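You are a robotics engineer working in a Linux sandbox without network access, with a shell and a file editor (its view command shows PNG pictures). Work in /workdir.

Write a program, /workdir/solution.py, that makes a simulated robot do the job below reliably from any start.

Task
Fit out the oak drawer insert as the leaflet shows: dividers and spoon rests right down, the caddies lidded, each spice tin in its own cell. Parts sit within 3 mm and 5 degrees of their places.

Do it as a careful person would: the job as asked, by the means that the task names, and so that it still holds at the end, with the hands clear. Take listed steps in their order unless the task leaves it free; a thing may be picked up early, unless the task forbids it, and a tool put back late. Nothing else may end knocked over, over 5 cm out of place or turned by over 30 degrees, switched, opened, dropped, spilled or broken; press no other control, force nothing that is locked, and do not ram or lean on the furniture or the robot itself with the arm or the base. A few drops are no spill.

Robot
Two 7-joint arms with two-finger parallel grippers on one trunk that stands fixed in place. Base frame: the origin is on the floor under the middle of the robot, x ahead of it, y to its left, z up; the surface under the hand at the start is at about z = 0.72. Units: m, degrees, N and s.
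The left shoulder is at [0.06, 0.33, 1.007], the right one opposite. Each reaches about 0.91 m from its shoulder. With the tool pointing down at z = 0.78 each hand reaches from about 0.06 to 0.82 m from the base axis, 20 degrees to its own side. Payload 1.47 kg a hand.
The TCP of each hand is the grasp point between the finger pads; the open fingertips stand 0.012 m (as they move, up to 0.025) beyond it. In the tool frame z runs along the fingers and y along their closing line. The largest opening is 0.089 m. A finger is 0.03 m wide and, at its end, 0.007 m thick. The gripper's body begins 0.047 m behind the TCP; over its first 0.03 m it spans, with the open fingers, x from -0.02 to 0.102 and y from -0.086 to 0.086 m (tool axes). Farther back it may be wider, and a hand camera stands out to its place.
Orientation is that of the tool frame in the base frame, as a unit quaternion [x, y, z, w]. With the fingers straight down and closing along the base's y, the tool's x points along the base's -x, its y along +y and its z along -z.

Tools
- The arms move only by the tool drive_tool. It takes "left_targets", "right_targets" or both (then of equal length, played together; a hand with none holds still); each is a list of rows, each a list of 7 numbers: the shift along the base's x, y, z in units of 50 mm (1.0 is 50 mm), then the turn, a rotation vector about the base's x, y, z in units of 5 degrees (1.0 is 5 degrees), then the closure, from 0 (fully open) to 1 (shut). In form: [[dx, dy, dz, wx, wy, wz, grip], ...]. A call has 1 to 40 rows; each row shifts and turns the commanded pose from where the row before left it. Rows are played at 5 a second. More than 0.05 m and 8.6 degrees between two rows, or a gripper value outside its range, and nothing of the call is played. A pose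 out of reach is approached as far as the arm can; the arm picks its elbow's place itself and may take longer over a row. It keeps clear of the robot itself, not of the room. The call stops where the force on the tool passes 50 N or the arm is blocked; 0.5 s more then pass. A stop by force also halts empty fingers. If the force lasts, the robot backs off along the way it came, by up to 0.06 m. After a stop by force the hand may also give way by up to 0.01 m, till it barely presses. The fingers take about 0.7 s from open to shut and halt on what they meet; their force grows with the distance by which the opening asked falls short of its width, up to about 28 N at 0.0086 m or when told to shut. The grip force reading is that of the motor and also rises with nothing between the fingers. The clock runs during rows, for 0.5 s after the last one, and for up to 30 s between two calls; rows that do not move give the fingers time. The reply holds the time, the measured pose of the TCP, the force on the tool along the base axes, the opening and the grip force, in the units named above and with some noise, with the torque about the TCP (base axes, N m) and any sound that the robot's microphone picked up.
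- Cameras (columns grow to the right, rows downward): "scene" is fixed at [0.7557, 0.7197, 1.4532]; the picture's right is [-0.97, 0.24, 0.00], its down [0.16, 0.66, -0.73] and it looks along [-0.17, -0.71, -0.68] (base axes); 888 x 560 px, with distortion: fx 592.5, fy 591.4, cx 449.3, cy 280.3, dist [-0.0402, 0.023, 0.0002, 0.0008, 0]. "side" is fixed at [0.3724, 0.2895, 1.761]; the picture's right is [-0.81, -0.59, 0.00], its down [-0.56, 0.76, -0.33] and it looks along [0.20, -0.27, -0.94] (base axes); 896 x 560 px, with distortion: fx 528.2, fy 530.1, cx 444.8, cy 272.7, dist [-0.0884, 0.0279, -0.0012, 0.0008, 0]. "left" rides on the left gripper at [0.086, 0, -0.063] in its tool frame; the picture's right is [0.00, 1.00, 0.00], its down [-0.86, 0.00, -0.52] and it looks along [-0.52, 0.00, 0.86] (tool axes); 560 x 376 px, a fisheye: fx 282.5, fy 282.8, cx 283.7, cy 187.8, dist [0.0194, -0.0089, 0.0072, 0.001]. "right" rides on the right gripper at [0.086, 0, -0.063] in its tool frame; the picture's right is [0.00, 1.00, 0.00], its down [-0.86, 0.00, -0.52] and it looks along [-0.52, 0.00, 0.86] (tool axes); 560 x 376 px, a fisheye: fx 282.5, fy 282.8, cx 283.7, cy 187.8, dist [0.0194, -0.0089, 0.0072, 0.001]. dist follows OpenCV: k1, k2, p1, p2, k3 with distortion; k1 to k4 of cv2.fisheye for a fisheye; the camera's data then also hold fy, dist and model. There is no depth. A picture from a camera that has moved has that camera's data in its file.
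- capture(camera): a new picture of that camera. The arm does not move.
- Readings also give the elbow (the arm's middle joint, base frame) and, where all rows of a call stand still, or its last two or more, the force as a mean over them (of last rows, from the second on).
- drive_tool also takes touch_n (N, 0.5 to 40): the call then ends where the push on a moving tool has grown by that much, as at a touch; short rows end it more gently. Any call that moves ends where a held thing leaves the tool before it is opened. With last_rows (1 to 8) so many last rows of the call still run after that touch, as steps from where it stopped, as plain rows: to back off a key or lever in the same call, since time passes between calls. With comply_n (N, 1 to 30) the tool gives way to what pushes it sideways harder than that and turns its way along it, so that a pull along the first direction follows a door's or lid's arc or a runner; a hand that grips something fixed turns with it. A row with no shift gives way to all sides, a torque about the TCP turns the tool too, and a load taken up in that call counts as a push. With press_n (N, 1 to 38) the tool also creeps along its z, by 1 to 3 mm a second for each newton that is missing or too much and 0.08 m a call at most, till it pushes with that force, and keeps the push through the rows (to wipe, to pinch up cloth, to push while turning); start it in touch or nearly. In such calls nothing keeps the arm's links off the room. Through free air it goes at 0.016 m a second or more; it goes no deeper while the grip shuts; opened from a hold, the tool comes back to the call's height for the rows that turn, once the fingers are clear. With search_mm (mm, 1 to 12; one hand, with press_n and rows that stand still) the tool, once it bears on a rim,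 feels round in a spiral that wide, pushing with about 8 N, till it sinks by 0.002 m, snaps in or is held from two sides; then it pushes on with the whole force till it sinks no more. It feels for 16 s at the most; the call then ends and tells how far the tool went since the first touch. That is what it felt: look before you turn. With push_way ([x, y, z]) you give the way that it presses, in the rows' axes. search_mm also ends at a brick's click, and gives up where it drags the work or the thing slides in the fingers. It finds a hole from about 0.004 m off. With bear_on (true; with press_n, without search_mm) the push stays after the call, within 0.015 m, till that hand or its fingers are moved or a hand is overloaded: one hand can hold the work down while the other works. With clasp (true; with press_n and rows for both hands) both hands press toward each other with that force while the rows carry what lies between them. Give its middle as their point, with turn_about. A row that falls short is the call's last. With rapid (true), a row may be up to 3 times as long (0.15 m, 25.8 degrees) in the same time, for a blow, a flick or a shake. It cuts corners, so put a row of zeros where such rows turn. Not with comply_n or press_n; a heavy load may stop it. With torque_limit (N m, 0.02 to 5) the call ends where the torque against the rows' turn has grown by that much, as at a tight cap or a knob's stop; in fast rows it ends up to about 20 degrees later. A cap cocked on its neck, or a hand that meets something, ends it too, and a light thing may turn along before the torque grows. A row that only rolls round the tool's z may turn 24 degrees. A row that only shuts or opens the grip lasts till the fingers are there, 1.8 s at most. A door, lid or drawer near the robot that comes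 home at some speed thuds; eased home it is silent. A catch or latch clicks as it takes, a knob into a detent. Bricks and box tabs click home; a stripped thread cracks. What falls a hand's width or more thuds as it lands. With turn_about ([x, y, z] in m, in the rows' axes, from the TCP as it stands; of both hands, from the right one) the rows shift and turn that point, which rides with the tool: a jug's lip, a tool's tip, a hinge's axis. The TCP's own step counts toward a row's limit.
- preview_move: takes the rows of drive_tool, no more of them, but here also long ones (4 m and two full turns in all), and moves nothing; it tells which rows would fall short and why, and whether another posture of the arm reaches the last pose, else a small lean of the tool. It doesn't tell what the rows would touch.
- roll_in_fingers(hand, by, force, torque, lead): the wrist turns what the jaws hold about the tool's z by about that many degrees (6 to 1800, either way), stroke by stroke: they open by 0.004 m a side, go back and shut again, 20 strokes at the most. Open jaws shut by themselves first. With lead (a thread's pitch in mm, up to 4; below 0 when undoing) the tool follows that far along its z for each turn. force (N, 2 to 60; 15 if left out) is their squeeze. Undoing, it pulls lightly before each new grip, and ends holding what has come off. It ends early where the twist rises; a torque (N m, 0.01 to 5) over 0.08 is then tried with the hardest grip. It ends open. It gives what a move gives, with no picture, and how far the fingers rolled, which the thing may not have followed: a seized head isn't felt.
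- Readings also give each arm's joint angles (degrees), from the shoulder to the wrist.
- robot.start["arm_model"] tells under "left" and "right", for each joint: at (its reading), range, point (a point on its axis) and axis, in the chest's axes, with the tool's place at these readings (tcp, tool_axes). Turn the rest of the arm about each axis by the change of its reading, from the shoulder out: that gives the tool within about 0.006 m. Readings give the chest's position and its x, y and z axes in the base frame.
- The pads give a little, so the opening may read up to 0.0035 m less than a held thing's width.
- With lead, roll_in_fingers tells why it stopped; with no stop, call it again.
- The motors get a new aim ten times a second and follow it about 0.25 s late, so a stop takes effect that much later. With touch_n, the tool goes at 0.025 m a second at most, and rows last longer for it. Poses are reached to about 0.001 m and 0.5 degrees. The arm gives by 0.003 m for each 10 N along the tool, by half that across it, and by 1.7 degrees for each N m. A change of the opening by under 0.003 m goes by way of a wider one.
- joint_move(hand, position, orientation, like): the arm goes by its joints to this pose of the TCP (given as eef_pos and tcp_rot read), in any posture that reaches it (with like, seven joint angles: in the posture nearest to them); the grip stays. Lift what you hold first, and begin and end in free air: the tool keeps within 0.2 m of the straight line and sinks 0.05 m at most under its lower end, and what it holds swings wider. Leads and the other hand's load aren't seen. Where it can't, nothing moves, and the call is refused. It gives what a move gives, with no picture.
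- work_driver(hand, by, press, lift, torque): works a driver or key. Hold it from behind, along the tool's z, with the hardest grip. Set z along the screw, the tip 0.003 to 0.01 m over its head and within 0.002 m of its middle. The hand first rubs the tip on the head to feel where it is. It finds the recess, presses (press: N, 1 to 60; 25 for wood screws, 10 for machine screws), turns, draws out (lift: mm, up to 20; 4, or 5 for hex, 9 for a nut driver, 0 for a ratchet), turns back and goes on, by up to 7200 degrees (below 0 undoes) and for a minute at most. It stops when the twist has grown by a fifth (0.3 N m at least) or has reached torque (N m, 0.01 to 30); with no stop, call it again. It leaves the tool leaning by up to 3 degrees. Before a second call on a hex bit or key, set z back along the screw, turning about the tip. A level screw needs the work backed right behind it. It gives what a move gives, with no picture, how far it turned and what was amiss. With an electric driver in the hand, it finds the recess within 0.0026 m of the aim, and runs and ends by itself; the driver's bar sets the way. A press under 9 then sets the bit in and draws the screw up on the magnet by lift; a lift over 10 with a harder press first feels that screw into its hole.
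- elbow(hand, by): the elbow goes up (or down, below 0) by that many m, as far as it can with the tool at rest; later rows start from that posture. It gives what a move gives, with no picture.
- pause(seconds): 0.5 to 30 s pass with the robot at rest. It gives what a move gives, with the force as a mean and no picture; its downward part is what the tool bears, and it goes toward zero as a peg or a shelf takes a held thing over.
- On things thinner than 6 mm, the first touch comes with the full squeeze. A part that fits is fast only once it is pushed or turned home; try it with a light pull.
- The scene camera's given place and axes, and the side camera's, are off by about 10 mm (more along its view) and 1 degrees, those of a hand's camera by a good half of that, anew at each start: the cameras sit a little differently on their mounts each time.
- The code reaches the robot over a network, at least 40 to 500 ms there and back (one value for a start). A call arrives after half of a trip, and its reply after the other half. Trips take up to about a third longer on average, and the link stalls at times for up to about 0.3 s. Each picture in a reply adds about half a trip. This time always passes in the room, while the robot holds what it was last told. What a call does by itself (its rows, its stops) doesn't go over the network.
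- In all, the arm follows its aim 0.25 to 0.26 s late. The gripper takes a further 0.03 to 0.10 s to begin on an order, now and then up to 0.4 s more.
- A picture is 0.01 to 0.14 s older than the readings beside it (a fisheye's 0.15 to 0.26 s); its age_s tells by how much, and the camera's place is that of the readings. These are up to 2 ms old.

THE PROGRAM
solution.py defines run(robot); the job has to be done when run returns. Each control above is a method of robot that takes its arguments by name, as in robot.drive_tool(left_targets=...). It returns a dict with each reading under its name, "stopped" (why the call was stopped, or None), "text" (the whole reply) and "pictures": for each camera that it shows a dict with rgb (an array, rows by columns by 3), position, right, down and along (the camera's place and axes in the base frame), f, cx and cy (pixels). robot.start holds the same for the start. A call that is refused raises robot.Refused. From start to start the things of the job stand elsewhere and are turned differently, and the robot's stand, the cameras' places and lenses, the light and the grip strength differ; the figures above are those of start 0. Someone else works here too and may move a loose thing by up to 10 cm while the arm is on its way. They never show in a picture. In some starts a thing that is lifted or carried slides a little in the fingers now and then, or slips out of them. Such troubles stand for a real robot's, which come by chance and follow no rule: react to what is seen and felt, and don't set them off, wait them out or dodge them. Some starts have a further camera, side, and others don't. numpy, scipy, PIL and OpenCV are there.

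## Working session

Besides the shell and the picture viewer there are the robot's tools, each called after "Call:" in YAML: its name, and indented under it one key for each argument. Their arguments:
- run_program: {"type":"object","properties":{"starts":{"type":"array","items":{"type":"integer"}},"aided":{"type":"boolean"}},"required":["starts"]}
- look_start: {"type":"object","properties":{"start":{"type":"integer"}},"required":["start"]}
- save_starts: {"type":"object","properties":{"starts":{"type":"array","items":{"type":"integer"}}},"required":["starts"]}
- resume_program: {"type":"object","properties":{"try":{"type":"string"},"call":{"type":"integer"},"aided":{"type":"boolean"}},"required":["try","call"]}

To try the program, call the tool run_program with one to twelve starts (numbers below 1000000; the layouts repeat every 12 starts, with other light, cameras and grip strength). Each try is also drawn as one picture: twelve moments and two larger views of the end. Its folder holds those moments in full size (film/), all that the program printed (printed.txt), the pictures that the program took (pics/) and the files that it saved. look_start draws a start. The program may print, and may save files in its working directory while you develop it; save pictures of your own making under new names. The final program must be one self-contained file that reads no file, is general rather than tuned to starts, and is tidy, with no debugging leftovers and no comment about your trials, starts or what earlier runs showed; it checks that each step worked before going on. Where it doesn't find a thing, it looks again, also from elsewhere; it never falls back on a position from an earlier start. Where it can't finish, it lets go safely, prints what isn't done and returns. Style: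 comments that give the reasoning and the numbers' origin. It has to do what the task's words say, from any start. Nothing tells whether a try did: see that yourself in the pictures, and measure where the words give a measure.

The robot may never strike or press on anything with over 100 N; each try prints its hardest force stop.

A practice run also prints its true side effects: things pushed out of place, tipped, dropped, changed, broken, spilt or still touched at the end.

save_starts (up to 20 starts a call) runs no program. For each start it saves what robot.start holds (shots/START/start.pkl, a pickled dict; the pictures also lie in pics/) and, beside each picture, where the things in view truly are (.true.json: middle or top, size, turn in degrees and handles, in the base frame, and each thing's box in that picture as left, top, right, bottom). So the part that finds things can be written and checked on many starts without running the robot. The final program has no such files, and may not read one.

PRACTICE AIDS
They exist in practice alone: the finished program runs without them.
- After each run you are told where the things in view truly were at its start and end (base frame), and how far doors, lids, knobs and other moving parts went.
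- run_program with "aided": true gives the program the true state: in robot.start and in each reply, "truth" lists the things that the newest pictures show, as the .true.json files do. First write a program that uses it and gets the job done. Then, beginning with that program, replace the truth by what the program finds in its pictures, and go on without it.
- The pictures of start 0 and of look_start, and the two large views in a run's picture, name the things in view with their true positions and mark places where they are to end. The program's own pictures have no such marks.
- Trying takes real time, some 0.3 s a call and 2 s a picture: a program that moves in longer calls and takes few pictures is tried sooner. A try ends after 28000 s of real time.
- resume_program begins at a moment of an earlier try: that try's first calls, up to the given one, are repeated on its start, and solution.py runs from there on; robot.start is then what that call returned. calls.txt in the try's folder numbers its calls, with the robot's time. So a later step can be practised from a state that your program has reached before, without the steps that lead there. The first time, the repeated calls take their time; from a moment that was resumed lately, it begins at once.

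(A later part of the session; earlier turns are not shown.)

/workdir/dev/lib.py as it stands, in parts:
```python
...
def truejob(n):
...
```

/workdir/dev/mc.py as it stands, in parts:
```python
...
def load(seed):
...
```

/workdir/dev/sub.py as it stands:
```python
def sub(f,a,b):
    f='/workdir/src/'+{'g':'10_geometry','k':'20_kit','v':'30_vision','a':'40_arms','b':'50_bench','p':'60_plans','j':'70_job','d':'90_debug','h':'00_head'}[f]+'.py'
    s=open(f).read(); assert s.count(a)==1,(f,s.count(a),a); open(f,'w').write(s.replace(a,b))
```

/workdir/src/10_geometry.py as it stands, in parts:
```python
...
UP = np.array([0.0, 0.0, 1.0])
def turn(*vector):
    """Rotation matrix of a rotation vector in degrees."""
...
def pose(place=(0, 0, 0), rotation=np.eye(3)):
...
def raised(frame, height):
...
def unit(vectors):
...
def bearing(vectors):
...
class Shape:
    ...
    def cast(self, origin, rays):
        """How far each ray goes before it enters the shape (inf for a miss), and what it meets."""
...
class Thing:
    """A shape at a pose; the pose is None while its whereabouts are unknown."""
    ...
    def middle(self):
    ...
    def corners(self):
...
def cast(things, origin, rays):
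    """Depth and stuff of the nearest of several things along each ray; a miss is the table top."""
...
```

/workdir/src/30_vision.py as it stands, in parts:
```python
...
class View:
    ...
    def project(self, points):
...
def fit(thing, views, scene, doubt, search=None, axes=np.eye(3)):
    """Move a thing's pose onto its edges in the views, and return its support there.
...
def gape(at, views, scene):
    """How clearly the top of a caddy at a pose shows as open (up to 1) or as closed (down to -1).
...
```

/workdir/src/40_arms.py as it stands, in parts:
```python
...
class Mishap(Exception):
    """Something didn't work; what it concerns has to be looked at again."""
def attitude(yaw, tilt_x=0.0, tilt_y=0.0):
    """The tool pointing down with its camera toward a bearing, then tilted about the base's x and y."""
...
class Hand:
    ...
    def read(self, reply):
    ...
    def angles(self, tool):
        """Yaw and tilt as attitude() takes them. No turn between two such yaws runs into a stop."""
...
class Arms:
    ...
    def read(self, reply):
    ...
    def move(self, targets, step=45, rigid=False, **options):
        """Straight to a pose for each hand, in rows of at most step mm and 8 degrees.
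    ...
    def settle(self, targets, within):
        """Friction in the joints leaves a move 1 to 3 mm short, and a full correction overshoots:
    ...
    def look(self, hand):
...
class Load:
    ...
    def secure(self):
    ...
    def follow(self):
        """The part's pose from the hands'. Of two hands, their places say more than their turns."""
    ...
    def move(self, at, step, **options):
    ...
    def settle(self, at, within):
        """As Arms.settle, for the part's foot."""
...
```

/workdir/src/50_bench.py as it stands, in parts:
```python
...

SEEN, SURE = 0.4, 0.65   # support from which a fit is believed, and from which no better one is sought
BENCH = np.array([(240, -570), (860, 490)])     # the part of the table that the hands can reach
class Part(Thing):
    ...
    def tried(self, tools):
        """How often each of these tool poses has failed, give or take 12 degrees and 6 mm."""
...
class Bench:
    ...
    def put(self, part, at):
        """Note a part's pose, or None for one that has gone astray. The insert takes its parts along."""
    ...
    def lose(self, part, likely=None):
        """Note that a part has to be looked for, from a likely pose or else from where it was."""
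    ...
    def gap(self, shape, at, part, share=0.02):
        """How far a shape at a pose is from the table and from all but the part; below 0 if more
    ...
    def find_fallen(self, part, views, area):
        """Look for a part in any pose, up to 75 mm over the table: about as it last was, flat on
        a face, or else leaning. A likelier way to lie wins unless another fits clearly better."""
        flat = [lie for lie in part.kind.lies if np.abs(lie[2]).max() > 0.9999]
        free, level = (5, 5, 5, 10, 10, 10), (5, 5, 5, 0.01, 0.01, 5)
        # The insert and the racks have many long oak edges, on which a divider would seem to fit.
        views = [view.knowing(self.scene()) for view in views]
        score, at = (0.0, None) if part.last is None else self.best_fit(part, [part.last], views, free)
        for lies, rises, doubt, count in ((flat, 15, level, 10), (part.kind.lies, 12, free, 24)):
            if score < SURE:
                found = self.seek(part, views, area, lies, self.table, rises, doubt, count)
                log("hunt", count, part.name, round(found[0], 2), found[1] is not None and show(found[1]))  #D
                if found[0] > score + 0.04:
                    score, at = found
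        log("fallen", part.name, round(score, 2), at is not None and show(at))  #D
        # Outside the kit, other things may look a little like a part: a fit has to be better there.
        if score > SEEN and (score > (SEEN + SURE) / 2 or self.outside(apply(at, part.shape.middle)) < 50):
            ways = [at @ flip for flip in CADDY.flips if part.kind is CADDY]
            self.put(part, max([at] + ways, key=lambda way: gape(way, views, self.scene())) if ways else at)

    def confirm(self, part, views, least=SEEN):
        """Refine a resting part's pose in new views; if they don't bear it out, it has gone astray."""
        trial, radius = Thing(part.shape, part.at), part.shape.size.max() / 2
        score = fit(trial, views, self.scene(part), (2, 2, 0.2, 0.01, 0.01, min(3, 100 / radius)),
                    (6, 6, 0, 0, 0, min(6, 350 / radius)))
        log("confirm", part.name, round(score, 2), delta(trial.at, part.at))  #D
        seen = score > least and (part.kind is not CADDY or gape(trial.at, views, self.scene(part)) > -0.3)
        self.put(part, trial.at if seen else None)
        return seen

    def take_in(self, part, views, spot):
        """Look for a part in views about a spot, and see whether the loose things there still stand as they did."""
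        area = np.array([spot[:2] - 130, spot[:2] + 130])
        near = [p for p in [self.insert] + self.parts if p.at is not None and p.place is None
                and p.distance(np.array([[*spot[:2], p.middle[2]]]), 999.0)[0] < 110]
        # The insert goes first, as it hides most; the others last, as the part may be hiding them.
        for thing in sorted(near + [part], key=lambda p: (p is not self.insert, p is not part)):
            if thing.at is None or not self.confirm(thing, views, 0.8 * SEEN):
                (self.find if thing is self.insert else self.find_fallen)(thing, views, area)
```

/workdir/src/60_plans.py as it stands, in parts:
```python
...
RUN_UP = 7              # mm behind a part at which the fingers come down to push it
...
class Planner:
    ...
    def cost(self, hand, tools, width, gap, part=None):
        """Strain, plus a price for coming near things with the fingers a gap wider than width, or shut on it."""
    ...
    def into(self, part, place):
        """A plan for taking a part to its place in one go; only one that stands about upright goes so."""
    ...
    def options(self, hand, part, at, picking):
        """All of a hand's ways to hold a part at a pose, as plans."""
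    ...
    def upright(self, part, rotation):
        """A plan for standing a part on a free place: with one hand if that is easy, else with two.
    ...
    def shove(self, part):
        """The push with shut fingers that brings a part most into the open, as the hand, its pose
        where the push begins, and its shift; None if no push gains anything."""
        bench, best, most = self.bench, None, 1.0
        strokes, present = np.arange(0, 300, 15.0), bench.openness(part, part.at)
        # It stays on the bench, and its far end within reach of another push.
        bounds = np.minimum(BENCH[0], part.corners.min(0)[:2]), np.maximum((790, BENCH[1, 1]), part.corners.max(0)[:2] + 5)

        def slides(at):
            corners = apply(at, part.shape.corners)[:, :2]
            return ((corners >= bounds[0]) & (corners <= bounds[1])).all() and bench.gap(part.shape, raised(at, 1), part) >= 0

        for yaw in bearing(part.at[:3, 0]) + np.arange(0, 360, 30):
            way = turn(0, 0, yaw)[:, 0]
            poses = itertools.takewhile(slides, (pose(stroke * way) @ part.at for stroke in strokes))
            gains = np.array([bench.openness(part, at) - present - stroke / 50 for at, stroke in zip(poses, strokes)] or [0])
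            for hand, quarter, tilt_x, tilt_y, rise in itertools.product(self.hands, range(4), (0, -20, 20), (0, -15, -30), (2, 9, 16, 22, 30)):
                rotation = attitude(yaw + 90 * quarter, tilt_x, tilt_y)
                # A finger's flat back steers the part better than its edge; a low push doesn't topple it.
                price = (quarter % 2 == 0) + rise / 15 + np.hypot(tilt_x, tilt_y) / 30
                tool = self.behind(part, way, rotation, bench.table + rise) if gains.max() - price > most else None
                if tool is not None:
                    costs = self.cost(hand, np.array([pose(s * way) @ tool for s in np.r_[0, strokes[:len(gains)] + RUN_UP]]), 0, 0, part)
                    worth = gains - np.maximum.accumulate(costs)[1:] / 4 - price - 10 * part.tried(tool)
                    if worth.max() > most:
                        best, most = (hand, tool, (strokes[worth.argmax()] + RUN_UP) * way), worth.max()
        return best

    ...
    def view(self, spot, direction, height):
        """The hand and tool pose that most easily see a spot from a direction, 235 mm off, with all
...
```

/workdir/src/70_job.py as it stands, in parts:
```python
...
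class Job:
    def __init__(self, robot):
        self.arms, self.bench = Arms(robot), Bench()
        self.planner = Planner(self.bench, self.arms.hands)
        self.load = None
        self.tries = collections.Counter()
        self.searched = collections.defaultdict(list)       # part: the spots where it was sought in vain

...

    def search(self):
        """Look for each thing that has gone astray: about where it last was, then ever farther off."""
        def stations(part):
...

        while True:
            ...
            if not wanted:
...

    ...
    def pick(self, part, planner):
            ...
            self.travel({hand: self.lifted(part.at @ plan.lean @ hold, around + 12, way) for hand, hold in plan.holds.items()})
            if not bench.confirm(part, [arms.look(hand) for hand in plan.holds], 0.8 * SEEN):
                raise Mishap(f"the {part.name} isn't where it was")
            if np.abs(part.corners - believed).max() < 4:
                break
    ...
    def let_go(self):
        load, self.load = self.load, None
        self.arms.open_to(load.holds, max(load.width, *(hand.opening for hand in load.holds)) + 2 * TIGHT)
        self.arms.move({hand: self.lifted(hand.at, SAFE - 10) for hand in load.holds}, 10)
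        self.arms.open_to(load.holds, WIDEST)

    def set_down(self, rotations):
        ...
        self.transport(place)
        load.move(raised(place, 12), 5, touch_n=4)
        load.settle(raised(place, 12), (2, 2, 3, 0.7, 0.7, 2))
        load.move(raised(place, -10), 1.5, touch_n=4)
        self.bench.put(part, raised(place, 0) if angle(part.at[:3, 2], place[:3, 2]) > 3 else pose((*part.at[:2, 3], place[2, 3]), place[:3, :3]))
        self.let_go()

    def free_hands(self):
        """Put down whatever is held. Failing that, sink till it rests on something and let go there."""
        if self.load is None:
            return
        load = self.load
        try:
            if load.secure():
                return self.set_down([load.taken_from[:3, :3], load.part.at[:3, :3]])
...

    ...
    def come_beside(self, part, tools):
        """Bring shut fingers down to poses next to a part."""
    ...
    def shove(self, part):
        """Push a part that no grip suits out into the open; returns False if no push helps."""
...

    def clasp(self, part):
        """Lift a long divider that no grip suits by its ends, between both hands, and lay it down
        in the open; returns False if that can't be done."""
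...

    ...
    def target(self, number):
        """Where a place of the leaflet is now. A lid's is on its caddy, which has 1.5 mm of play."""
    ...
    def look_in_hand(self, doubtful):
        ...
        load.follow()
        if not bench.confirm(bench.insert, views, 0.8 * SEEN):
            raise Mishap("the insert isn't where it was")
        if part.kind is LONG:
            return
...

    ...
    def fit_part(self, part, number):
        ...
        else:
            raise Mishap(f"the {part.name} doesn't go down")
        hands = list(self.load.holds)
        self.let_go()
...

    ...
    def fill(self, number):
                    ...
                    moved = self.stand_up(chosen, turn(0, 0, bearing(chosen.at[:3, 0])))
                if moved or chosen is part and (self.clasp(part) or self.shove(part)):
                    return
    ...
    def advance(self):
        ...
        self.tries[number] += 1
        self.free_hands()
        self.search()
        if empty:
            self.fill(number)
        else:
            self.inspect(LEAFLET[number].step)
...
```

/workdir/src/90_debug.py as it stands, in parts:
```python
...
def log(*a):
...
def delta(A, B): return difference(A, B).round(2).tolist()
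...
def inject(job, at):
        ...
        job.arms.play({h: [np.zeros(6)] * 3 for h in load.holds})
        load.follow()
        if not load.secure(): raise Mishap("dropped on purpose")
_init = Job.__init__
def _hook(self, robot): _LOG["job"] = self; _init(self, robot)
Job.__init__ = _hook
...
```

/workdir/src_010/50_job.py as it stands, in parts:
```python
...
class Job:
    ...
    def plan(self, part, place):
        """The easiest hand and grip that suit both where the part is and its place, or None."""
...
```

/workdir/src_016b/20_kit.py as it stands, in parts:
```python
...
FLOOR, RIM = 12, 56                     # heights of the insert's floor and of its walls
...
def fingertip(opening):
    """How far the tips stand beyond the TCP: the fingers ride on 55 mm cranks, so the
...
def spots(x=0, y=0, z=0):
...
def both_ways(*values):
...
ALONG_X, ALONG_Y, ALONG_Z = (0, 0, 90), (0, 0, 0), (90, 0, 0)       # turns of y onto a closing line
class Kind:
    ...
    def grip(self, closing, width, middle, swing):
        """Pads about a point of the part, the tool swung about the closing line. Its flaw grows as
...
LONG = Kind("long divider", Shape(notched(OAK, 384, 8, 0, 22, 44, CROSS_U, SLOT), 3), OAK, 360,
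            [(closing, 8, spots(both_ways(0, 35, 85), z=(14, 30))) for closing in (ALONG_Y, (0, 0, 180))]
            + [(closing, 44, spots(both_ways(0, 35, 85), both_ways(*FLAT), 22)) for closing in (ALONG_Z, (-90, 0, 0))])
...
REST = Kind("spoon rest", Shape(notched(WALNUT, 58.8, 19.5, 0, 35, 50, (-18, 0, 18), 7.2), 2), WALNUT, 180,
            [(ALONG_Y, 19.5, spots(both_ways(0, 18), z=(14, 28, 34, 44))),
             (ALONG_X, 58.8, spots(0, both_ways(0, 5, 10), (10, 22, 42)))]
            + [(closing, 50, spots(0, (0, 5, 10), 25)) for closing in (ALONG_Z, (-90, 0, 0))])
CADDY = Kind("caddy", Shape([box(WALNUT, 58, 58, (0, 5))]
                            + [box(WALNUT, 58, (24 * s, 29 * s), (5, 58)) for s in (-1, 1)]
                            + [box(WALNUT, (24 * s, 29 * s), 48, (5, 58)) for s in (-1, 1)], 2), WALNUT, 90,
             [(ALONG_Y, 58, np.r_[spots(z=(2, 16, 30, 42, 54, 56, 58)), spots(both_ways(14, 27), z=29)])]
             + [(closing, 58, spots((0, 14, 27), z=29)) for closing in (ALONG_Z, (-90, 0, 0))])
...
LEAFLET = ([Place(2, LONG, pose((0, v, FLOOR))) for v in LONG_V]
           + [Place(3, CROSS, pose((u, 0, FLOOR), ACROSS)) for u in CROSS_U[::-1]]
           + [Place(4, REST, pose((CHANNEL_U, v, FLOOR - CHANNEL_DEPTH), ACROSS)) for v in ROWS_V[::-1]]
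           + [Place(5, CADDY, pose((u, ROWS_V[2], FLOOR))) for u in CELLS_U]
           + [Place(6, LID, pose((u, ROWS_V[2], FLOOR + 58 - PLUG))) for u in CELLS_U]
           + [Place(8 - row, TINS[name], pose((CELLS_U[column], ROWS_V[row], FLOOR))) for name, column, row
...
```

```bash
cd /workdir; ./lg 019 78 'step 4' 150 | grep -v 'confirm insert' | head -64; grep truth runs/019_start78/log.txt | grep 'rest' | cut -c1-100 | head -16; grep -h 'confirm insert' runs/01[5789]*/log.txt | awk '{printf "%.2f\n", int($6*20)/20}' | sort | uniq -c | tr '\n' ';'
```

```text
c258 ==== step 4 spoon rest
c258 accept spoon rest [276.93 38.29] [-137.6 240.2 -6.2]
c258 plan spoon rest 6.7 19.5 {'left': ([-31. -0. -0.] [-0. 0. 45.])}
c263 confirm spoon rest 0.81 [-0.1 -0.06 -0.03 0 0 0.47]
c270 DROP spoon rest 0.63
c279 hand fit 0.04 0.3 [-0.2 -0. 0. -0. -0.4 0. ]
c287 hand fit 0.08 18.5 [-0.8 -0. 17.8 0. -1.3 0. ]
c295 hand fit 0.09 19 [-0.8 0. 18.1 -0. -1.8 -0. ]
c303 hand fit 0.08 19.1 [-1.6 -0. 17.9 -0. -2.2 -0. ]
c305 MISHAP the spoon rest doesn't go down
c316 ==== step 4 spoon rest
c316 accept spoon rest [302.69 37.91] [-291.4 -81.1 -6.1]
c316 plan spoon rest 6.6 19.5 {'left': ([-31. 0. -0.] [-0. 0. 45.])}
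c322 confirm spoon rest 0.45 [0.04 0.69 -0.06 -0 -0 0.01]
c334 hand fit 0.1 2.2 [-1.5 0. -1. -0. 0.4 -0. ]
c339 lowered True 50.39 [0.61 0.33 50.3 0.1 -0.13 0.03] [[-0.9 -0.2 0.7]]
c340 lowered True 49.65 [1.3 0.13 49.51 0.11 -0.24 0.03] [[ 0.  -0.2 0. ]]
c347 hand fit 0.11 2.7 [-2.3 -0. -0.9 -0. -0.8 -0. ]
c354 lowered True 49.26 [0.78 -0.62 49.12 -0.15 0.2 0.08] [[0.1 0.7 0.2]]
c355 lowered True 48.9 [-0.83 -0.42 48.82 -0.14 0.09 -0.03] [[-0.1 0.3 -0.3]]
c362 hand fit 0.1 1.8 [-0.5 -0. -1.1 -0. 0.6 0. ]
c364 lowered True 49.07 [0.59 0.05 48.92 0.11 -0.24 -0.05] [[-0.8 0.1 1.3]]
c365 lowered True 48.57 [1.39 0.35 48.42 0.11 -0.24 -0.05] [[ 0.1 -0.3 1. ]]
c372 hand fit 0.15 1.9 [-1.5 0. -1.1 0. -0.1 0. ]
c377 lowered True 48.46 [0.2 0.01 48.39 -0.14 0.09 -0.03] [[0.5 0.7 1.1]]
c378 lowered True 48.46 [0.1 -0.29 48.39 -0.14 0.09 -0.03] [[0.5 0.4 0.1]]
c379 MISHAP the spoon rest doesn't go down
c386 ==== step 4 spoon rest
c386 accept spoon rest [300.5 38.13] [-289.5 -79.5 -5.9]
c386 plan spoon rest 6.6 19.5 {'left': ([-31. 0. -0.] [-0. 0. 45.])}
c393 confirm spoon rest 0.45 [0.17 0.05 -0.05 0 0 -0.22]
c406 hand fit 0.1 1.6 [-1.5 -0. -0.4 -0. -0.3 -0. ]
c412 lowered True 50.11 [0.27 -0.37 50 -0.25 -0.16 -0.17] [[-0.3 1.  -0.8]]
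c413 lowered True 49.39 [0.56 -0.98 49.3 -0.13 -0.15 -0.17] [[-0.1 0.1 -0.4]]
c420 hand fit 0.14 1.6 [-0.3 -0. -0.8 0. 0.9 0. ]
c422 lowered True 49.06 [0.8 0.18 48.95 -0.25 -0.16 0.41] [[ 0.  0.  -0.5]]
c423 lowered True 48.84 [1.2 0.37 48.75 -0.13 -0.15 0.41] [[-0.3 0.4 0.3]]
c430 hand fit 0.14 1 [-0.3 0. -0.9 0. 0.1 -0. ]
c433 lowered True 48.4 [0.9 0.27 48.33 0.32 -0.01 -0.18] [[-0.2 -0.5 -0.3]]
c434 lowered True 48.06 [0.89 0.58 47.93 0.33 -0.12 -0.18] [[-0.1 -0.6 0. ]]
c441 hand fit 0.1 3 [-1.7 0. -1.7 0. -1.6 0. ]
c445 lowered True 48.13 [0.88 -0.69 47.98 -0.12 -0.26 -0.16] [[-0.9 0.6 0.9]]
c446 lowered True 47.93 [1.38 -0.79 47.78 -0.12 -0.26 -0.16] [[-0.5 0.9 0.4]]
c447 MISHAP the spoon rest doesn't go down
c454 ==== step 5 spoon rest
c454 accept spoon rest [235.34 38.37] [-220.7 -81. -6. ]
c454 plan spoon rest 6.6 19.5 {'left': ([-31. 0. -0.] [-0. 0. 45.])}
c460 confirm spoon rest 0.44 [-0.7 0.52 -0.07 -0 -0 -0.23]
c473 hand fit 0.12 2.2 [-0.3 0. -1.7 -0. 0.6 -0. ]
c476 lowered True 49.96 [0.16 0.13 49.91 0.22 0.06 -0.23] [[-0.3 0.  0.1]]
c477 lowered True 49.76 [0.56 0.03 49.71 0.22 0.06 -0.23] [[-0.2 -0.5 1.1]]
c484 hand fit 0.07 1.2 [-0.8 -0. -0.8 -0. -0.1 -0. ]
c488 lowered True 49.9 [-0.14 -0.29 49.87 -0.01 0.05 0.13] [[0.1 1.2 0.4]]
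c489 lowered True 49.5 [-0.04 -0.49 49.47 -0.01 0.05 0.13] [[-0.3 0.1 -0.7]]
c496 hand fit 0.12 1.1 [-0.6 -0. -0.7 0. 0.2 0. ]
c504 lowered True 49.45 [0.41 -0.28 49.43 -0.01 0.05 0.1] [[-0.6 0.6 0.3]]
c505 lowered True 49.27 [-0.17 -0.79 49.13 -0.03 0.28 -0.02] [[ 0.6 -0.5 -0.4]]
c512 hand fit 0.1 1.5 [-1. 0. -0.7 -0. -1. 0. ]
c518 lowered True 49 [0.82 0.29 48.83 0.12 -0.29 -0.03] [[ 0.4 -0.4 0.5]]
c519 lowered True 48.5 [1.12 -0.01 48.33 0.12 -0.29 -0.03] [[-0.9 -0.4 -0.7]]
c520 MISHAP the spoon rest doesn't go down
c527 ==== step 5 spoon rest
c527 accept spoon rest [236.41 38.85] [-222. -80.7 -5.8]
c527 plan spoon rest 6.7 19.5 {'left': ([-32. 0. -0.] [-0. 0. 45.])}
  15.0 c8 cpu1   truth spoon rest (0.483, 0.337, 0.745) -31.0 0
  15.0 c8 cpu1   truth spoon rest (0.56, 0.33, 0.745) 3.0 0
  15.0 c8 cpu1   truth spoon rest (0.693, 0.416, 0.745) 14.0 0
 493.2 c275 cpu109   truth spoon rest (0.631, 0.115, 0.801) 7.0 4
 498.6 c278 cpu109   truth spoon rest (0.631, 0.114, 0.801) 7.0 4
 504.2 c283 cpu110   truth spoon rest (0.633, 0.113, 0.8) 7.0 4
 513.4 c291 cpu110   truth spoon rest (0.632, 0.113, 0.801) 7.0 6
 516.2 c294 cpu110   truth spoon rest (0.632, 0.114, 0.8) 7.0 6
 521.9 c299 cpu110   truth spoon rest (0.632, 0.114, 0.801) 7.0 7
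 525.5 c302 cpu111   truth spoon rest (0.632, 0.113, 0.801) 7.0 7
 561.3 c322 cpu112   truth spoon rest (0.355, 0.008, 0.745) -31.0 0
 577.0 c330 cpu112   truth spoon rest (0.631, 0.112, 0.822) 7.0 0
 582.6 c333 cpu112   truth spoon rest (0.631, 0.111, 0.822) 7.0 0
 596.1 c343 cpu113   truth spoon rest (0.63, 0.113, 0.819) 7.0 1
 615.1 c358 cpu113   truth spoon rest (0.632, 0.112, 0.82) 7.0 2
 628.9 c368 cpu114   truth spoon rest (0.632, 0.113, 0.821) 7.0 3
      1 0.05;      1 0.25;      2 0.40;     81 0.45;      9 0.50;      1 0.55;      7 0.60;     41 0.65;    146 0.70;    286 0.75;    395 0.80;    227 0.85;     35 0.90;
```

```bash
cd /workdir/dev; ../lg 019 69 'DROP spoon' 130 | head -24; grep truth ../runs/019_start69/log.txt | grep 'rest' | cut -c1-100 | tail -3; cat > c4.py <<'E'
from f2 import *
run=sys.argv[1]; R=Run(run); n0=int(sys.argv[2]); c=np.array(eval(sys.argv[3]),float)
ns=[m for m in R.ns if m>n0][:5]; ims=[]
for n in ns:
    v=R.view(n); px=v.project(c[None])[0]
    im=(np.clip(v.rgb/255,0,1)**0.7*255).astype(np.uint8)[:,:,::-1]
    ims.append(cv2.resize(cv2.getRectSubPix(im,(190,190),(float(px[0]),float(px[1]))),None,fx=1.7,fy=1.7,interpolation=cv2.INTER_CUBIC))
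cv2.imwrite('/workdir/view/a.png',np.hstack(ims))
E
python3 c4.py 019_start69 $(grep -m1 'search spoon' ../runs/019_start69/log.txt | awk '{print substr($2,2)}') 559,153,757
```

```text
c294 DROP spoon rest 0.72
c296 MISHAP dropped on purpose
c299 search spoon rest [558. 141. 820.]
c316 confirm insert 0.79 [0.23 0.2 0.01 0 0 0.01]
c316 hunt 10 spoon rest 0.53 559.3 153.2 731.5 yaw 178 tilt 0
c316 hunt 24 spoon rest 0.53 559.4 152.9 731.5 yaw 178.1 tilt 0.5
c316 fallen spoon rest 0.53 559.3 153.2 731.5 yaw 178 tilt 0
c316 ==== step 5 spoon rest
c316 accept spoon rest [80.77 1.57] [-0.3 80.6 5.7]
c316 MISHAP no grip suits the spoon rest
c316 search spoon rest [559. 153. 757.]
c334 confirm insert 0.79 [0.03 -0.06 -0.15 0 0 0.02]
c334 hunt 10 spoon rest 0.5 559.4 153.1 731.4 yaw 178.4 tilt 0
c334 hunt 24 spoon rest 0.5 559.3 152.6 731.4 yaw 178.6 tilt 0.7
c334 fallen spoon rest 0.5 559.4 152.6 731.4 yaw 178.5 tilt 0.7
c334 ==== step 5 spoon rest
c334 accept spoon rest [80.52 2.21] [-0.1 80. 5.7]
c334 MISHAP no grip suits the spoon rest
c334 search spoon rest [559. 153. 756.]
c351 confirm insert 0.78 [0.01 0.04 0.03 0 0 -0.01]
c351 hunt 10 spoon rest 0.49 559.4 153.2 731.4 yaw 178.1 tilt 0
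c351 hunt 24 spoon rest 0.49 559.5 153 731.4 yaw 178.2 tilt 0.3
c351 fallen spoon rest 0.49 559.5 153 731.4 yaw 178.2 tilt 0.3
c351 ==== step 6 spoon rest
 483.2 c271 cpu106   truth spoon rest (0.623, 0.068, 0.822) -4.0 0
 509.5 c282 cpu106   truth spoon rest (0.624, 0.068, 0.751) -4.0 0
 548.5 c302 cpu108   truth spoon rest (0.559, 0.153, 0.757) -2.0 0
```

View /workdir/view/a.png

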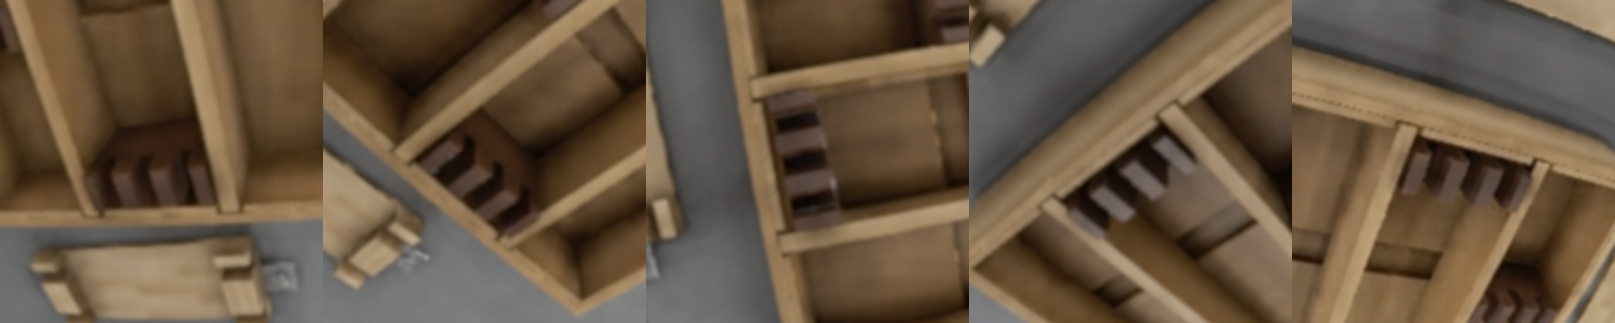

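```bash
cd /workdir/dev; cat m6.py; cat > m7.py <<'E'
from lib import *
# axis-aligned resting poses of a rest in the lanes
def run(n):
    j=truejob(n); b=j.bench; I=b.insert.at
    for k in range(4):
        p=b.parts[k]; p.seat=LEAFLET[k].seat; p.at=I@p.seat; p.place=k
    part=b.parts[4]; seen=[]; out=[]
    for Rm in Rotation.create_group('O').as_matrix():
        if any(min(np.abs(Rm@s[:3,:3]-q).max() for s in REST.symmetries)<0.1 for q in seen): continue
        seen.append(Rm); c=REST.shape.corners@Rm.T
        for v,sv,du in ((0,1,0.5),(0,1,6),(-69,-1,0.5),(69,1,0.5),(69,-1,14)):
            at=pose((-189+du-c[:,0].min(),v+sv*30-(c[:,1].max() if sv>0 else c[:,1].min()),FLOOR-c[:,2].min()),Rm)
            part.at=I@at; part.failed=[]; tgt=j.target(4); res=''
            for it in range(3):
                pl=j.planner.into(part,tgt) or j.planner.upright(part,tgt[:3,:3])
                if pl: res+='G%.0f'%pl.cost; break
                s=j.planner.shove(part)
                if not s: res+='STUCK'; break
                res+='S%.0f '%np.linalg.norm(s[2]); part.at=pose(s[2]-RUN_UP*unit(s[2]))@part.at
            out.append(res)
        print(n,'size',np.ptp(c,axis=0).round(),'teeth',Rm[:,2].round().astype(int),out[-5:],flush=True)
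for n in sys.argv[1:]: run(int(n))
E
(timeout 560 python3 m7.py 9 > o1.txt & timeout 560 python3 m7.py 0 > o2.txt; wait; cat o1.txt o2.txt)
```

```text
from drop import *
def where(part): return '(%.0f %.0f %.0f) tilt %.0f'%(*part.middle,angle(part.at[:3,2],UP))
def recover(j,part,i):
    b,P=j.bench,j.planner; out=[where(part)]
    if part.middle[2]<700: return 'FELL',out
    for k in range(7):
        if j.accept(part,i) or P.into(part,j.target(i)): return 'ok',out
        dist={p: part.beside(apply(p.at,p.shape.points)).min() for p in b.parts if p is not part and p.place is None}
        for ch in [part]+sorted((p for p in dist if dist[p]<45),key=dist.get):
            if ch is not part and ch.kind is part.kind and P.into(ch,j.target(i)):
                nxt=[n for n in range(i+1,15) if LEAFLET[n].kind is part.kind]
                if nxt: ch.at=j.target(i); j.accept(ch,i); i=nxt[0]; out.append('twin'); break
            p=P.upright(ch,j.target(i)[:3,:3] if ch.kind is part.kind else turn(0,0,bearing(ch.at[:3,0])))
            if p: ch.at=(p.relay or p).place; out.append(('' if ch is part else ch.name+' ')+('over' if p.relay else 'alone')+'%.0f'%p.cost); break
            if ch is part:
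                c=P.clasp(part)
                if c: part.at=pose(c[1])@part.at; simulate(b,part,None,None,1.0); out.append('clasp'); break
                sh=P.shove(part)
                if sh:
                    h,tool,shift=sh; part.failed.append(tool); simulate(b,part,None,(tool,shift),1.0); out.append('shove%s->%s'%(shift[:2].round().astype(int).tolist(),where(part))); break
        else: return 'STUCK',out
    return 'LOOP',out
if __name__=='__main__':
    for seed in (range(int(sys.argv[1]),int(sys.argv[2])) if len(sys.argv)==3 else map(int,sys.argv[1].split(','))):
        i=2+seed//12%13; t0=time.time(); j,part,i,share=case(seed,i); r,out=recover(j,part,i)
        print(seed,r,i,part.name,'%.2f'%share,*out,'%.0fs'%(time.time()-t0),flush=True)
9 size [59. 20. 50.] teeth [ 0  0 -1] ['STUCK', 'STUCK', 'STUCK', 'STUCK', 'STUCK']
9 size [59. 20. 50.] teeth [0 0 1] ['STUCK', 'STUCK', 'S22 G9', 'S22 G9', 'STUCK']
9 size [50. 59. 20.] teeth [-1  0  0] ['STUCK', 'STUCK', 'STUCK', 'STUCK', 'STUCK']
9 size [20. 50. 59.] teeth [ 0 -1  0] ['STUCK', 'STUCK', 'STUCK', 'STUCK', 'G23']
9 size [50. 59. 20.] teeth [1 0 0] ['STUCK', 'STUCK', 'STUCK', 'STUCK', 'STUCK']
9 size [20. 50. 59.] teeth [0 1 0] ['STUCK', 'STUCK', 'STUCK', 'STUCK', 'G23']
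9 size [59. 50. 20.] teeth [ 0 -1  0] ['STUCK', 'STUCK', 'STUCK', 'STUCK', 'STUCK']
9 size [50. 20. 59.] teeth [1 0 0] ['STUCK', 'STUCK', 'STUCK', 'STUCK', 'STUCK']
9 size [20. 59. 50.] teeth [0 0 1] ['S22 G7', 'STUCK', 'S22 G7', 'S22 G7', 'STUCK']
9 size [50. 20. 59.] teeth [-1  0  0] ['STUCK', 'STUCK', 'STUCK', 'STUCK', 'STUCK']
9 size [59. 50. 20.] teeth [0 1 0] ['STUCK', 'STUCK', 'STUCK', 'STUCK', 'STUCK']
9 size [20. 59. 50.] teeth [ 0  0 -1] ['STUCK', 'STUCK', 'STUCK', 'STUCK', 'STUCK']
0 size [59. 20. 50.] teeth [ 0  0 -1] ['STUCK', 'STUCK', 'STUCK', 'STUCK', 'STUCK']
0 size [59. 20. 50.] teeth [0 0 1] ['STUCK', 'STUCK', 'S22 G9', 'S22 G10', 'STUCK']
0 size [50. 59. 20.] teeth [-1  0  0] ['STUCK', 'STUCK', 'STUCK', 'STUCK', 'STUCK']
0 size [20. 50. 59.] teeth [ 0 -1  0] ['STUCK', 'STUCK', 'STUCK', 'STUCK', 'G23']
0 size [50. 59. 20.] teeth [1 0 0] ['STUCK', 'STUCK', 'STUCK', 'STUCK', 'STUCK']
0 size [20. 50. 59.] teeth [0 1 0] ['STUCK', 'STUCK', 'STUCK', 'STUCK', 'G23']
0 size [59. 50. 20.] teeth [ 0 -1  0] ['STUCK', 'STUCK', 'STUCK', 'STUCK', 'STUCK']
0 size [50. 20. 59.] teeth [1 0 0] ['STUCK', 'STUCK', 'STUCK', 'STUCK', 'STUCK']
0 size [20. 59. 50.] teeth [0 0 1] ['S22 G7', 'STUCK', 'S22 G7', 'S22 G7', 'STUCK']
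0 size [50. 20. 59.] teeth [-1  0  0] ['STUCK', 'STUCK', 'STUCK', 'STUCK', 'STUCK']
0 size [59. 50. 20.] teeth [0 1 0] ['STUCK', 'STUCK', 'STUCK', 'STUCK', 'STUCK']
0 size [20. 59. 50.] teeth [ 0  0 -1] ['STUCK', 'STUCK', 'STUCK', 'STUCK', 'STUCK']
```

```bash
cd /workdir/dev; cat > e3.py <<'E'
from sub import sub
sub('k','''            [(ALONG_Y, 19.5, spots(both_ways(0, 18), z=(14, 28, 34, 44))),
             (ALONG_X, 58.8, spots(0, both_ways(0, 5, 10), (10, 22, 42)))]
            + [(closing, 50, spots(0, (0, 5, 10), 25)) for closing in (ALONG_Z, (-90, 0, 0))])''',
'''            [(ALONG_Y, 19.5, np.r_[spots(both_ways(0, 18), z=(14, 28, 34, 44)), spots(z=(-3.4, 53.4)), spots(both_ways(26), z=22)]),
             (ALONG_X, 58.8, np.r_[spots(0, both_ways(0, 5, 10), (10, 22, 42)), spots(z=(-3.4, 53.4))])]
            + [(closing, 50, np.r_[spots(0, (0, 5, 10), 25), spots(both_ways(26), z=25)]) for closing in (ALONG_Z, (-90, 0, 0))])''')
sub('p','''strokes, present = np.arange(0, 300, 15.0)''','''strokes, present = np.arange(0, 300, 7.5)''')
sub('p','''    def clasp(self, part):
        """Where both''','''    def drag(self, part):
        """For a part in a corner, where no finger gets behind it: the hand, its pose with the shut
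        tips just over the part's middle, and the shortest shift after which a grip suits; or None."""
        bench, sky = self.bench, part.middle + 1e5 * UP
        top = sky[2] - cast([part], sky, unit(part.middle + spots((-8, 0, 8), (-8, 0, 8)) - sky))[0].min()
        for stroke, yaw in itertools.product((22, 36, 50), bearing(bench.insert.at[:3, 0]) + np.arange(0, 360, 30)):
            shift = stroke * turn(0, 0, yaw)[:, 0]
            tools = np.array([pose((*part.middle[:2], top + 3 + fingertip(0)), attitude(yaw + 90 * quarter)) for quarter in range(4)])
            costs = np.array([sum(self.cost(hand, pose(share * shift) @ tools, 0, 0, part) for share in (0, 1))
                              for hand in self.hands]) + 15 * part.tried(tools)
            if (np.isfinite(costs.min())
                    and all(bench.gap(part.shape, pose(share * shift + UP) @ part.at, part) >= 0 for share in np.linspace(0.1, 1, 8))
                    and any(self.options(hand, part, pose(0.8 * shift) @ part.at, True) for hand in self.hands)):
                i, j = np.unravel_index(costs.argmin(), costs.shape)
                return self.hands[i], tools[j], shift
        return None

    def clasp(self, part):
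        """Where both''')
sub('j','''    def clasp(self, part):
        """Lift''','''    def drag(self, part):
        """Press on a part's top and draw it out of a corner; returns False if that doesn't help."""
        pull = self.planner.drag(part)
        if pull is None:
            return False
        hand, tool, shift = pull
        log("drag", part.name, hand.name, hand.angles(tool).round(), tool[:3, 3].round(), shift.round())  #D
        self.come_beside(part, {hand: tool})
        if self.arms.move({hand: raised(tool, -12)}, 1.5, touch_n=3):
            # The fingers cling to wood better than wood does, once they press far harder than it weighs.
            self.arms.move({hand: pose(shift) @ hand.at}, 2, press_n=6)
        self.bench.lose(part, pose((hand.at - tool)[:3, 3] * (1, 1, 0)) @ part.at)
        return True

    def clasp(self, part):
        """Lift''')
sub('j','''(self.clasp(part) or self.shove(part))''','''(self.clasp(part) or self.shove(part) or self.drag(part))''')
# doubts
sub('j','''        self.load = None
        self.tries''','''        self.load = None
        self.doubted = []                                   # things to be found anew once the hands are free
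        self.tries''')
sub('j','''        self.free_hands()
        self.search()
''','''        self.free_hands()
        while self.doubted:
            self.bench.lose(self.doubted.pop())
        self.search()
''')
sub('j','''        load = self.load
        try:
            if load.secure():''','''        load = self.load
        self.doubted.append(load.part)          # whatever went wrong may have shifted it in the fingers
        try:
            if load.secure():''')
sub('j','''        load.follow()
        self.bench.lose(load.part)
        self.let_go()
''','''        load.follow()
        self.let_go()
''')
sub('j','''        load.move(raised(place, 12), 5, touch_n=4)
        load.settle(raised(place, 12), (2, 2, 3, 0.7, 0.7, 2))
        load.move(raised(place, -10), 1.5, touch_n=4)
''','''        if not load.move(raised(place, 12), 5, touch_n=4):
            load.settle(raised(place, 12), (2, 2, 3, 0.7, 0.7, 2))
        load.move(raised(place, -10), 1.5, touch_n=4)
''')
sub('j','''        if not bench.confirm(bench.insert, views, 0.8 * SEEN):
            raise Mishap("the insert isn't where it was")
        if part.kind is LONG:''','''        self.confirm(bench.insert, views)
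        if part.kind is LONG:''')
sub('j','''        if not bench.confirm(bench.insert, views, 0.8 * SEEN):
            raise Mishap("the insert isn't where it was")
        for part''','''        self.confirm(bench.insert, views)
        for part''')
sub('j','''            if not bench.confirm(part, [arms.look(hand) for hand in plan.holds], 0.8 * SEEN):
                raise Mishap(f"the {part.name} isn't where it was")
''','''            self.confirm(part, [arms.look(hand) for hand in plan.holds])
''')
sub('j','''    def search(self):''','''    def confirm(self, thing, views):
        if not self.bench.confirm(thing, views):
            self.doubted.append(thing)
            raise Mishap(f"the {thing.name} isn't where it was")

    def search(self):''')
sub('j','''        else:
            raise Mishap(f"the {part.name} doesn't go down")''','''        else:
            self.doubted.append(bench.insert)
            raise Mishap(f"the {part.name} doesn't go down")''')
sub('j','''                if self.load is None:
                    bench.lose(chosen)
                raise
        bench.lose(part)                # it may lie otherwise than was thought
''','''                self.doubted.append(chosen)
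                raise
        self.doubted.append(part)       # it may lie otherwise than was thought
''')
sub('b','''    def confirm(self, part, views, least=SEEN):
        """Refine a resting part's pose in new views; if they don't bear it out, it has gone astray."""
        trial, radius = Thing(part.shape, part.at), part.shape.size.max() / 2
        score = fit(trial, views, self.scene(part), (2, 2, 0.2, 0.01, 0.01, min(3, 100 / radius)),
                    (6, 6, 0, 0, 0, min(6, 350 / radius)))
        log("confirm", part.name, round(score, 2), delta(trial.at, part.at))  #D
        seen = score > least and (part.kind is not CADDY or gape(trial.at, views, self.scene(part)) > -0.3)
        self.put(part, trial.at if seen else None)
        return seen
''','''    def confirm(self, part, views):
        """Refine a resting part's pose in new views; returns whether they bear it out."""
        trial, radius, scene = Thing(part.shape, part.at), part.shape.size.max() / 2, self.scene(part)
        # If someone has moved it a little, some of its edges may fit on others: a poor fit is tried farther off.
        for reach in (6, 22):
            score = fit(trial, views, scene, (2, 2, 0.2, 0.01, 0.01, min(3, 100 / radius)),
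                        (reach, reach, 0, 0, 0, min(6, 350 / radius)))
            if score > FAIR:
                break
        log("confirm", part.name, round(score, 2), delta(trial.at, part.at))  #D
        seen = score > 0.8 * SEEN and (part.kind is not CADDY or gape(trial.at, views, scene) > -0.3)
        if seen:
            self.put(part, trial.at)
        return seen
''')
sub('b','''SEEN, SURE = 0.4, 0.65   # support from which a fit is believed, and from which no better one is sought''','''# The share of its edges that a picture bears out is 0.6 to 0.9 for a thing in its true pose. From
# SEEN on a fit is believed, from FAIR on even among strange things, and from SURE on no better one is sought.
SEEN, FAIR, SURE = 0.4, 0.53, 0.65''')
sub('b','''(score > (SEEN + SURE) / 2 or''','''(score > FAIR or''')
sub('b','''            if thing.at is None or not self.confirm(thing, views, 0.8 * SEEN):
''','''            if thing.at is None or not self.confirm(thing, views):
                self.lose(thing)
''')
E
python3 e3.py; python3 - <<'E'
s=open('/workdir/dev/m7.py').read()
s=s.replace("""                if not s: res+='STUCK'; break
""","""                if not s:
                    s=j.planner.drag(part)
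                    if not s: res+='STUCK'; break
                    res+='D%.0f '%np.linalg.norm(s[2]); part.at=pose(s[2])@part.at; continue
""")
open('/workdir/dev/m7.py','w').write(s)
E
(timeout 560 python3 m7.py 9 > o1.txt & timeout 560 python3 m7.py 0 > o2.txt; wait; cat o1.txt o2.txt)
```

```text
9 size [59. 20. 50.] teeth [ 0  0 -1] ['G40', 'G40', 'G40', 'G40', 'G30']
9 size [59. 20. 50.] teeth [0 0 1] ['D22 G10', 'D22 G9', 'D22 G10', 'D22 G10', 'G17']
9 size [50. 59. 20.] teeth [-1  0  0] ['D22 G19', 'D22 G19', 'D22 G18', 'D22 G19', 'D22 G19']
9 size [20. 50. 59.] teeth [ 0 -1  0] ['G22', 'G22', 'G22', 'G22', 'G21']
9 size [50. 59. 20.] teeth [1 0 0] ['D22 G18', 'D22 G18', 'D22 G18', 'D22 G18', 'D22 G18']
9 size [20. 50. 59.] teeth [0 1 0] ['G22', 'G22', 'G22', 'G22', 'G21']
9 size [59. 50. 20.] teeth [ 0 -1  0] ['D22 G18', 'D22 G18', 'D22 G18', 'D22 G18', 'D22 G18']
9 size [50. 20. 59.] teeth [1 0 0] ['G22', 'G22', 'G22', 'G22', 'G22']
9 size [20. 59. 50.] teeth [0 0 1] ['D22 G7', 'D22 G6', 'D22 G7', 'D22 G7', 'G15']
9 size [50. 20. 59.] teeth [-1  0  0] ['G22', 'G22', 'G22', 'G22', 'G22']
0 size [59. 20. 50.] teeth [ 0  0 -1] ['G40', 'G40', 'G40', 'G40', 'G32']
0 size [59. 20. 50.] teeth [0 0 1] ['D22 G10', 'D22 G9', 'D22 G10', 'D22 G10', 'G18']
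0 size [50. 59. 20.] teeth [-1  0  0] ['D22 G20', 'D22 G20', 'D22 G19', 'D22 G20', 'D22 G20']
0 size [20. 50. 59.] teeth [ 0 -1  0] ['G22', 'G22', 'G22', 'G22', 'G21']
0 size [50. 59. 20.] teeth [1 0 0] ['D22 G18', 'D22 G18', 'D22 G18', 'D22 G18', 'D22 G18']
0 size [20. 50. 59.] teeth [0 1 0] ['G22', 'G22', 'G22', 'G22', 'G21']
0 size [59. 50. 20.] teeth [ 0 -1  0] ['D22 G18', 'D22 G18', 'D22 G18', 'D22 G18', 'D22 G18']
0 size [50. 20. 59.] teeth [1 0 0] ['G22', 'G22', 'G22', 'G23', 'G22']
0 size [20. 59. 50.] teeth [0 0 1] ['D22 G7', 'D22 G6', 'D22 G7', 'D22 G7', 'G15']
0 size [50. 20. 59.] teeth [-1  0  0] ['G22', 'G22', 'G22', 'G23', 'G22']
0 size [59. 50. 20.] teeth [0 1 0] ['D22 G19', 'D22 G19', 'D22 G18', 'D22 G19', 'D22 G19']
```

```bash
cd /workdir/dev; python3 - <<'E'
from lib import *
for z in (53.4,53,52.5,-3.4):
    for cl,w in ((ALONG_Y,19.5),(ALONG_X,58.8)):
        g=REST.grip(cl,w,np.array([0,0,z]),0 if z>0 else 180); print(z,w,g.flaw,g.tool[:3,3].round(2),fingertip(w).round(2))
print(len(REST.grips))
E
git -C /workdir status 2>/dev/null | head -2; grep -n "def drag" -A3 ../src/*.py | head -12
```

```text
53.4 19.5 inf [-0.    0.   70.39] 24.99
53.4 58.8 13.5149028734376 [-0.   -0.   66.48] 21.08
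53 19.5 inf [-0.    0.   69.99] 24.99
53 58.8 13.5149028734376 [-0.   -0.   66.08] 21.08
52.5 19.5 10.287217358127863 [-0.    0.   69.49] 24.99
52.5 58.8 10.136177155078197 [-0.   -0.   65.58] 21.08
-3.4 19.5 inf [  0.     0.   -20.39] 24.99
-3.4 58.8 13.51490287343758 [  0.     0.   -16.48] 21.08
1074
../src/60_plans.py:176:    def drag(self, part):
../src/60_plans.py-177-        """For a part in a corner, where no finger gets behind it: the hand, its pose with the shut
../src/60_plans.py-178-        tips just over the part's middle, and the shortest shift after which a grip suits; or None."""
../src/60_plans.py-179-        bench, sky = self.bench, part.middle + 1e5 * UP
--
../src/70_job.py:278:    def drag(self, part):
../src/70_job.py-279-        """Press on a part's top and draw it out of a corner; returns False if that doesn't help."""
../src/70_job.py-280-        pull = self.planner.drag(part)
../src/70_job.py-281-        if pull is None:
```

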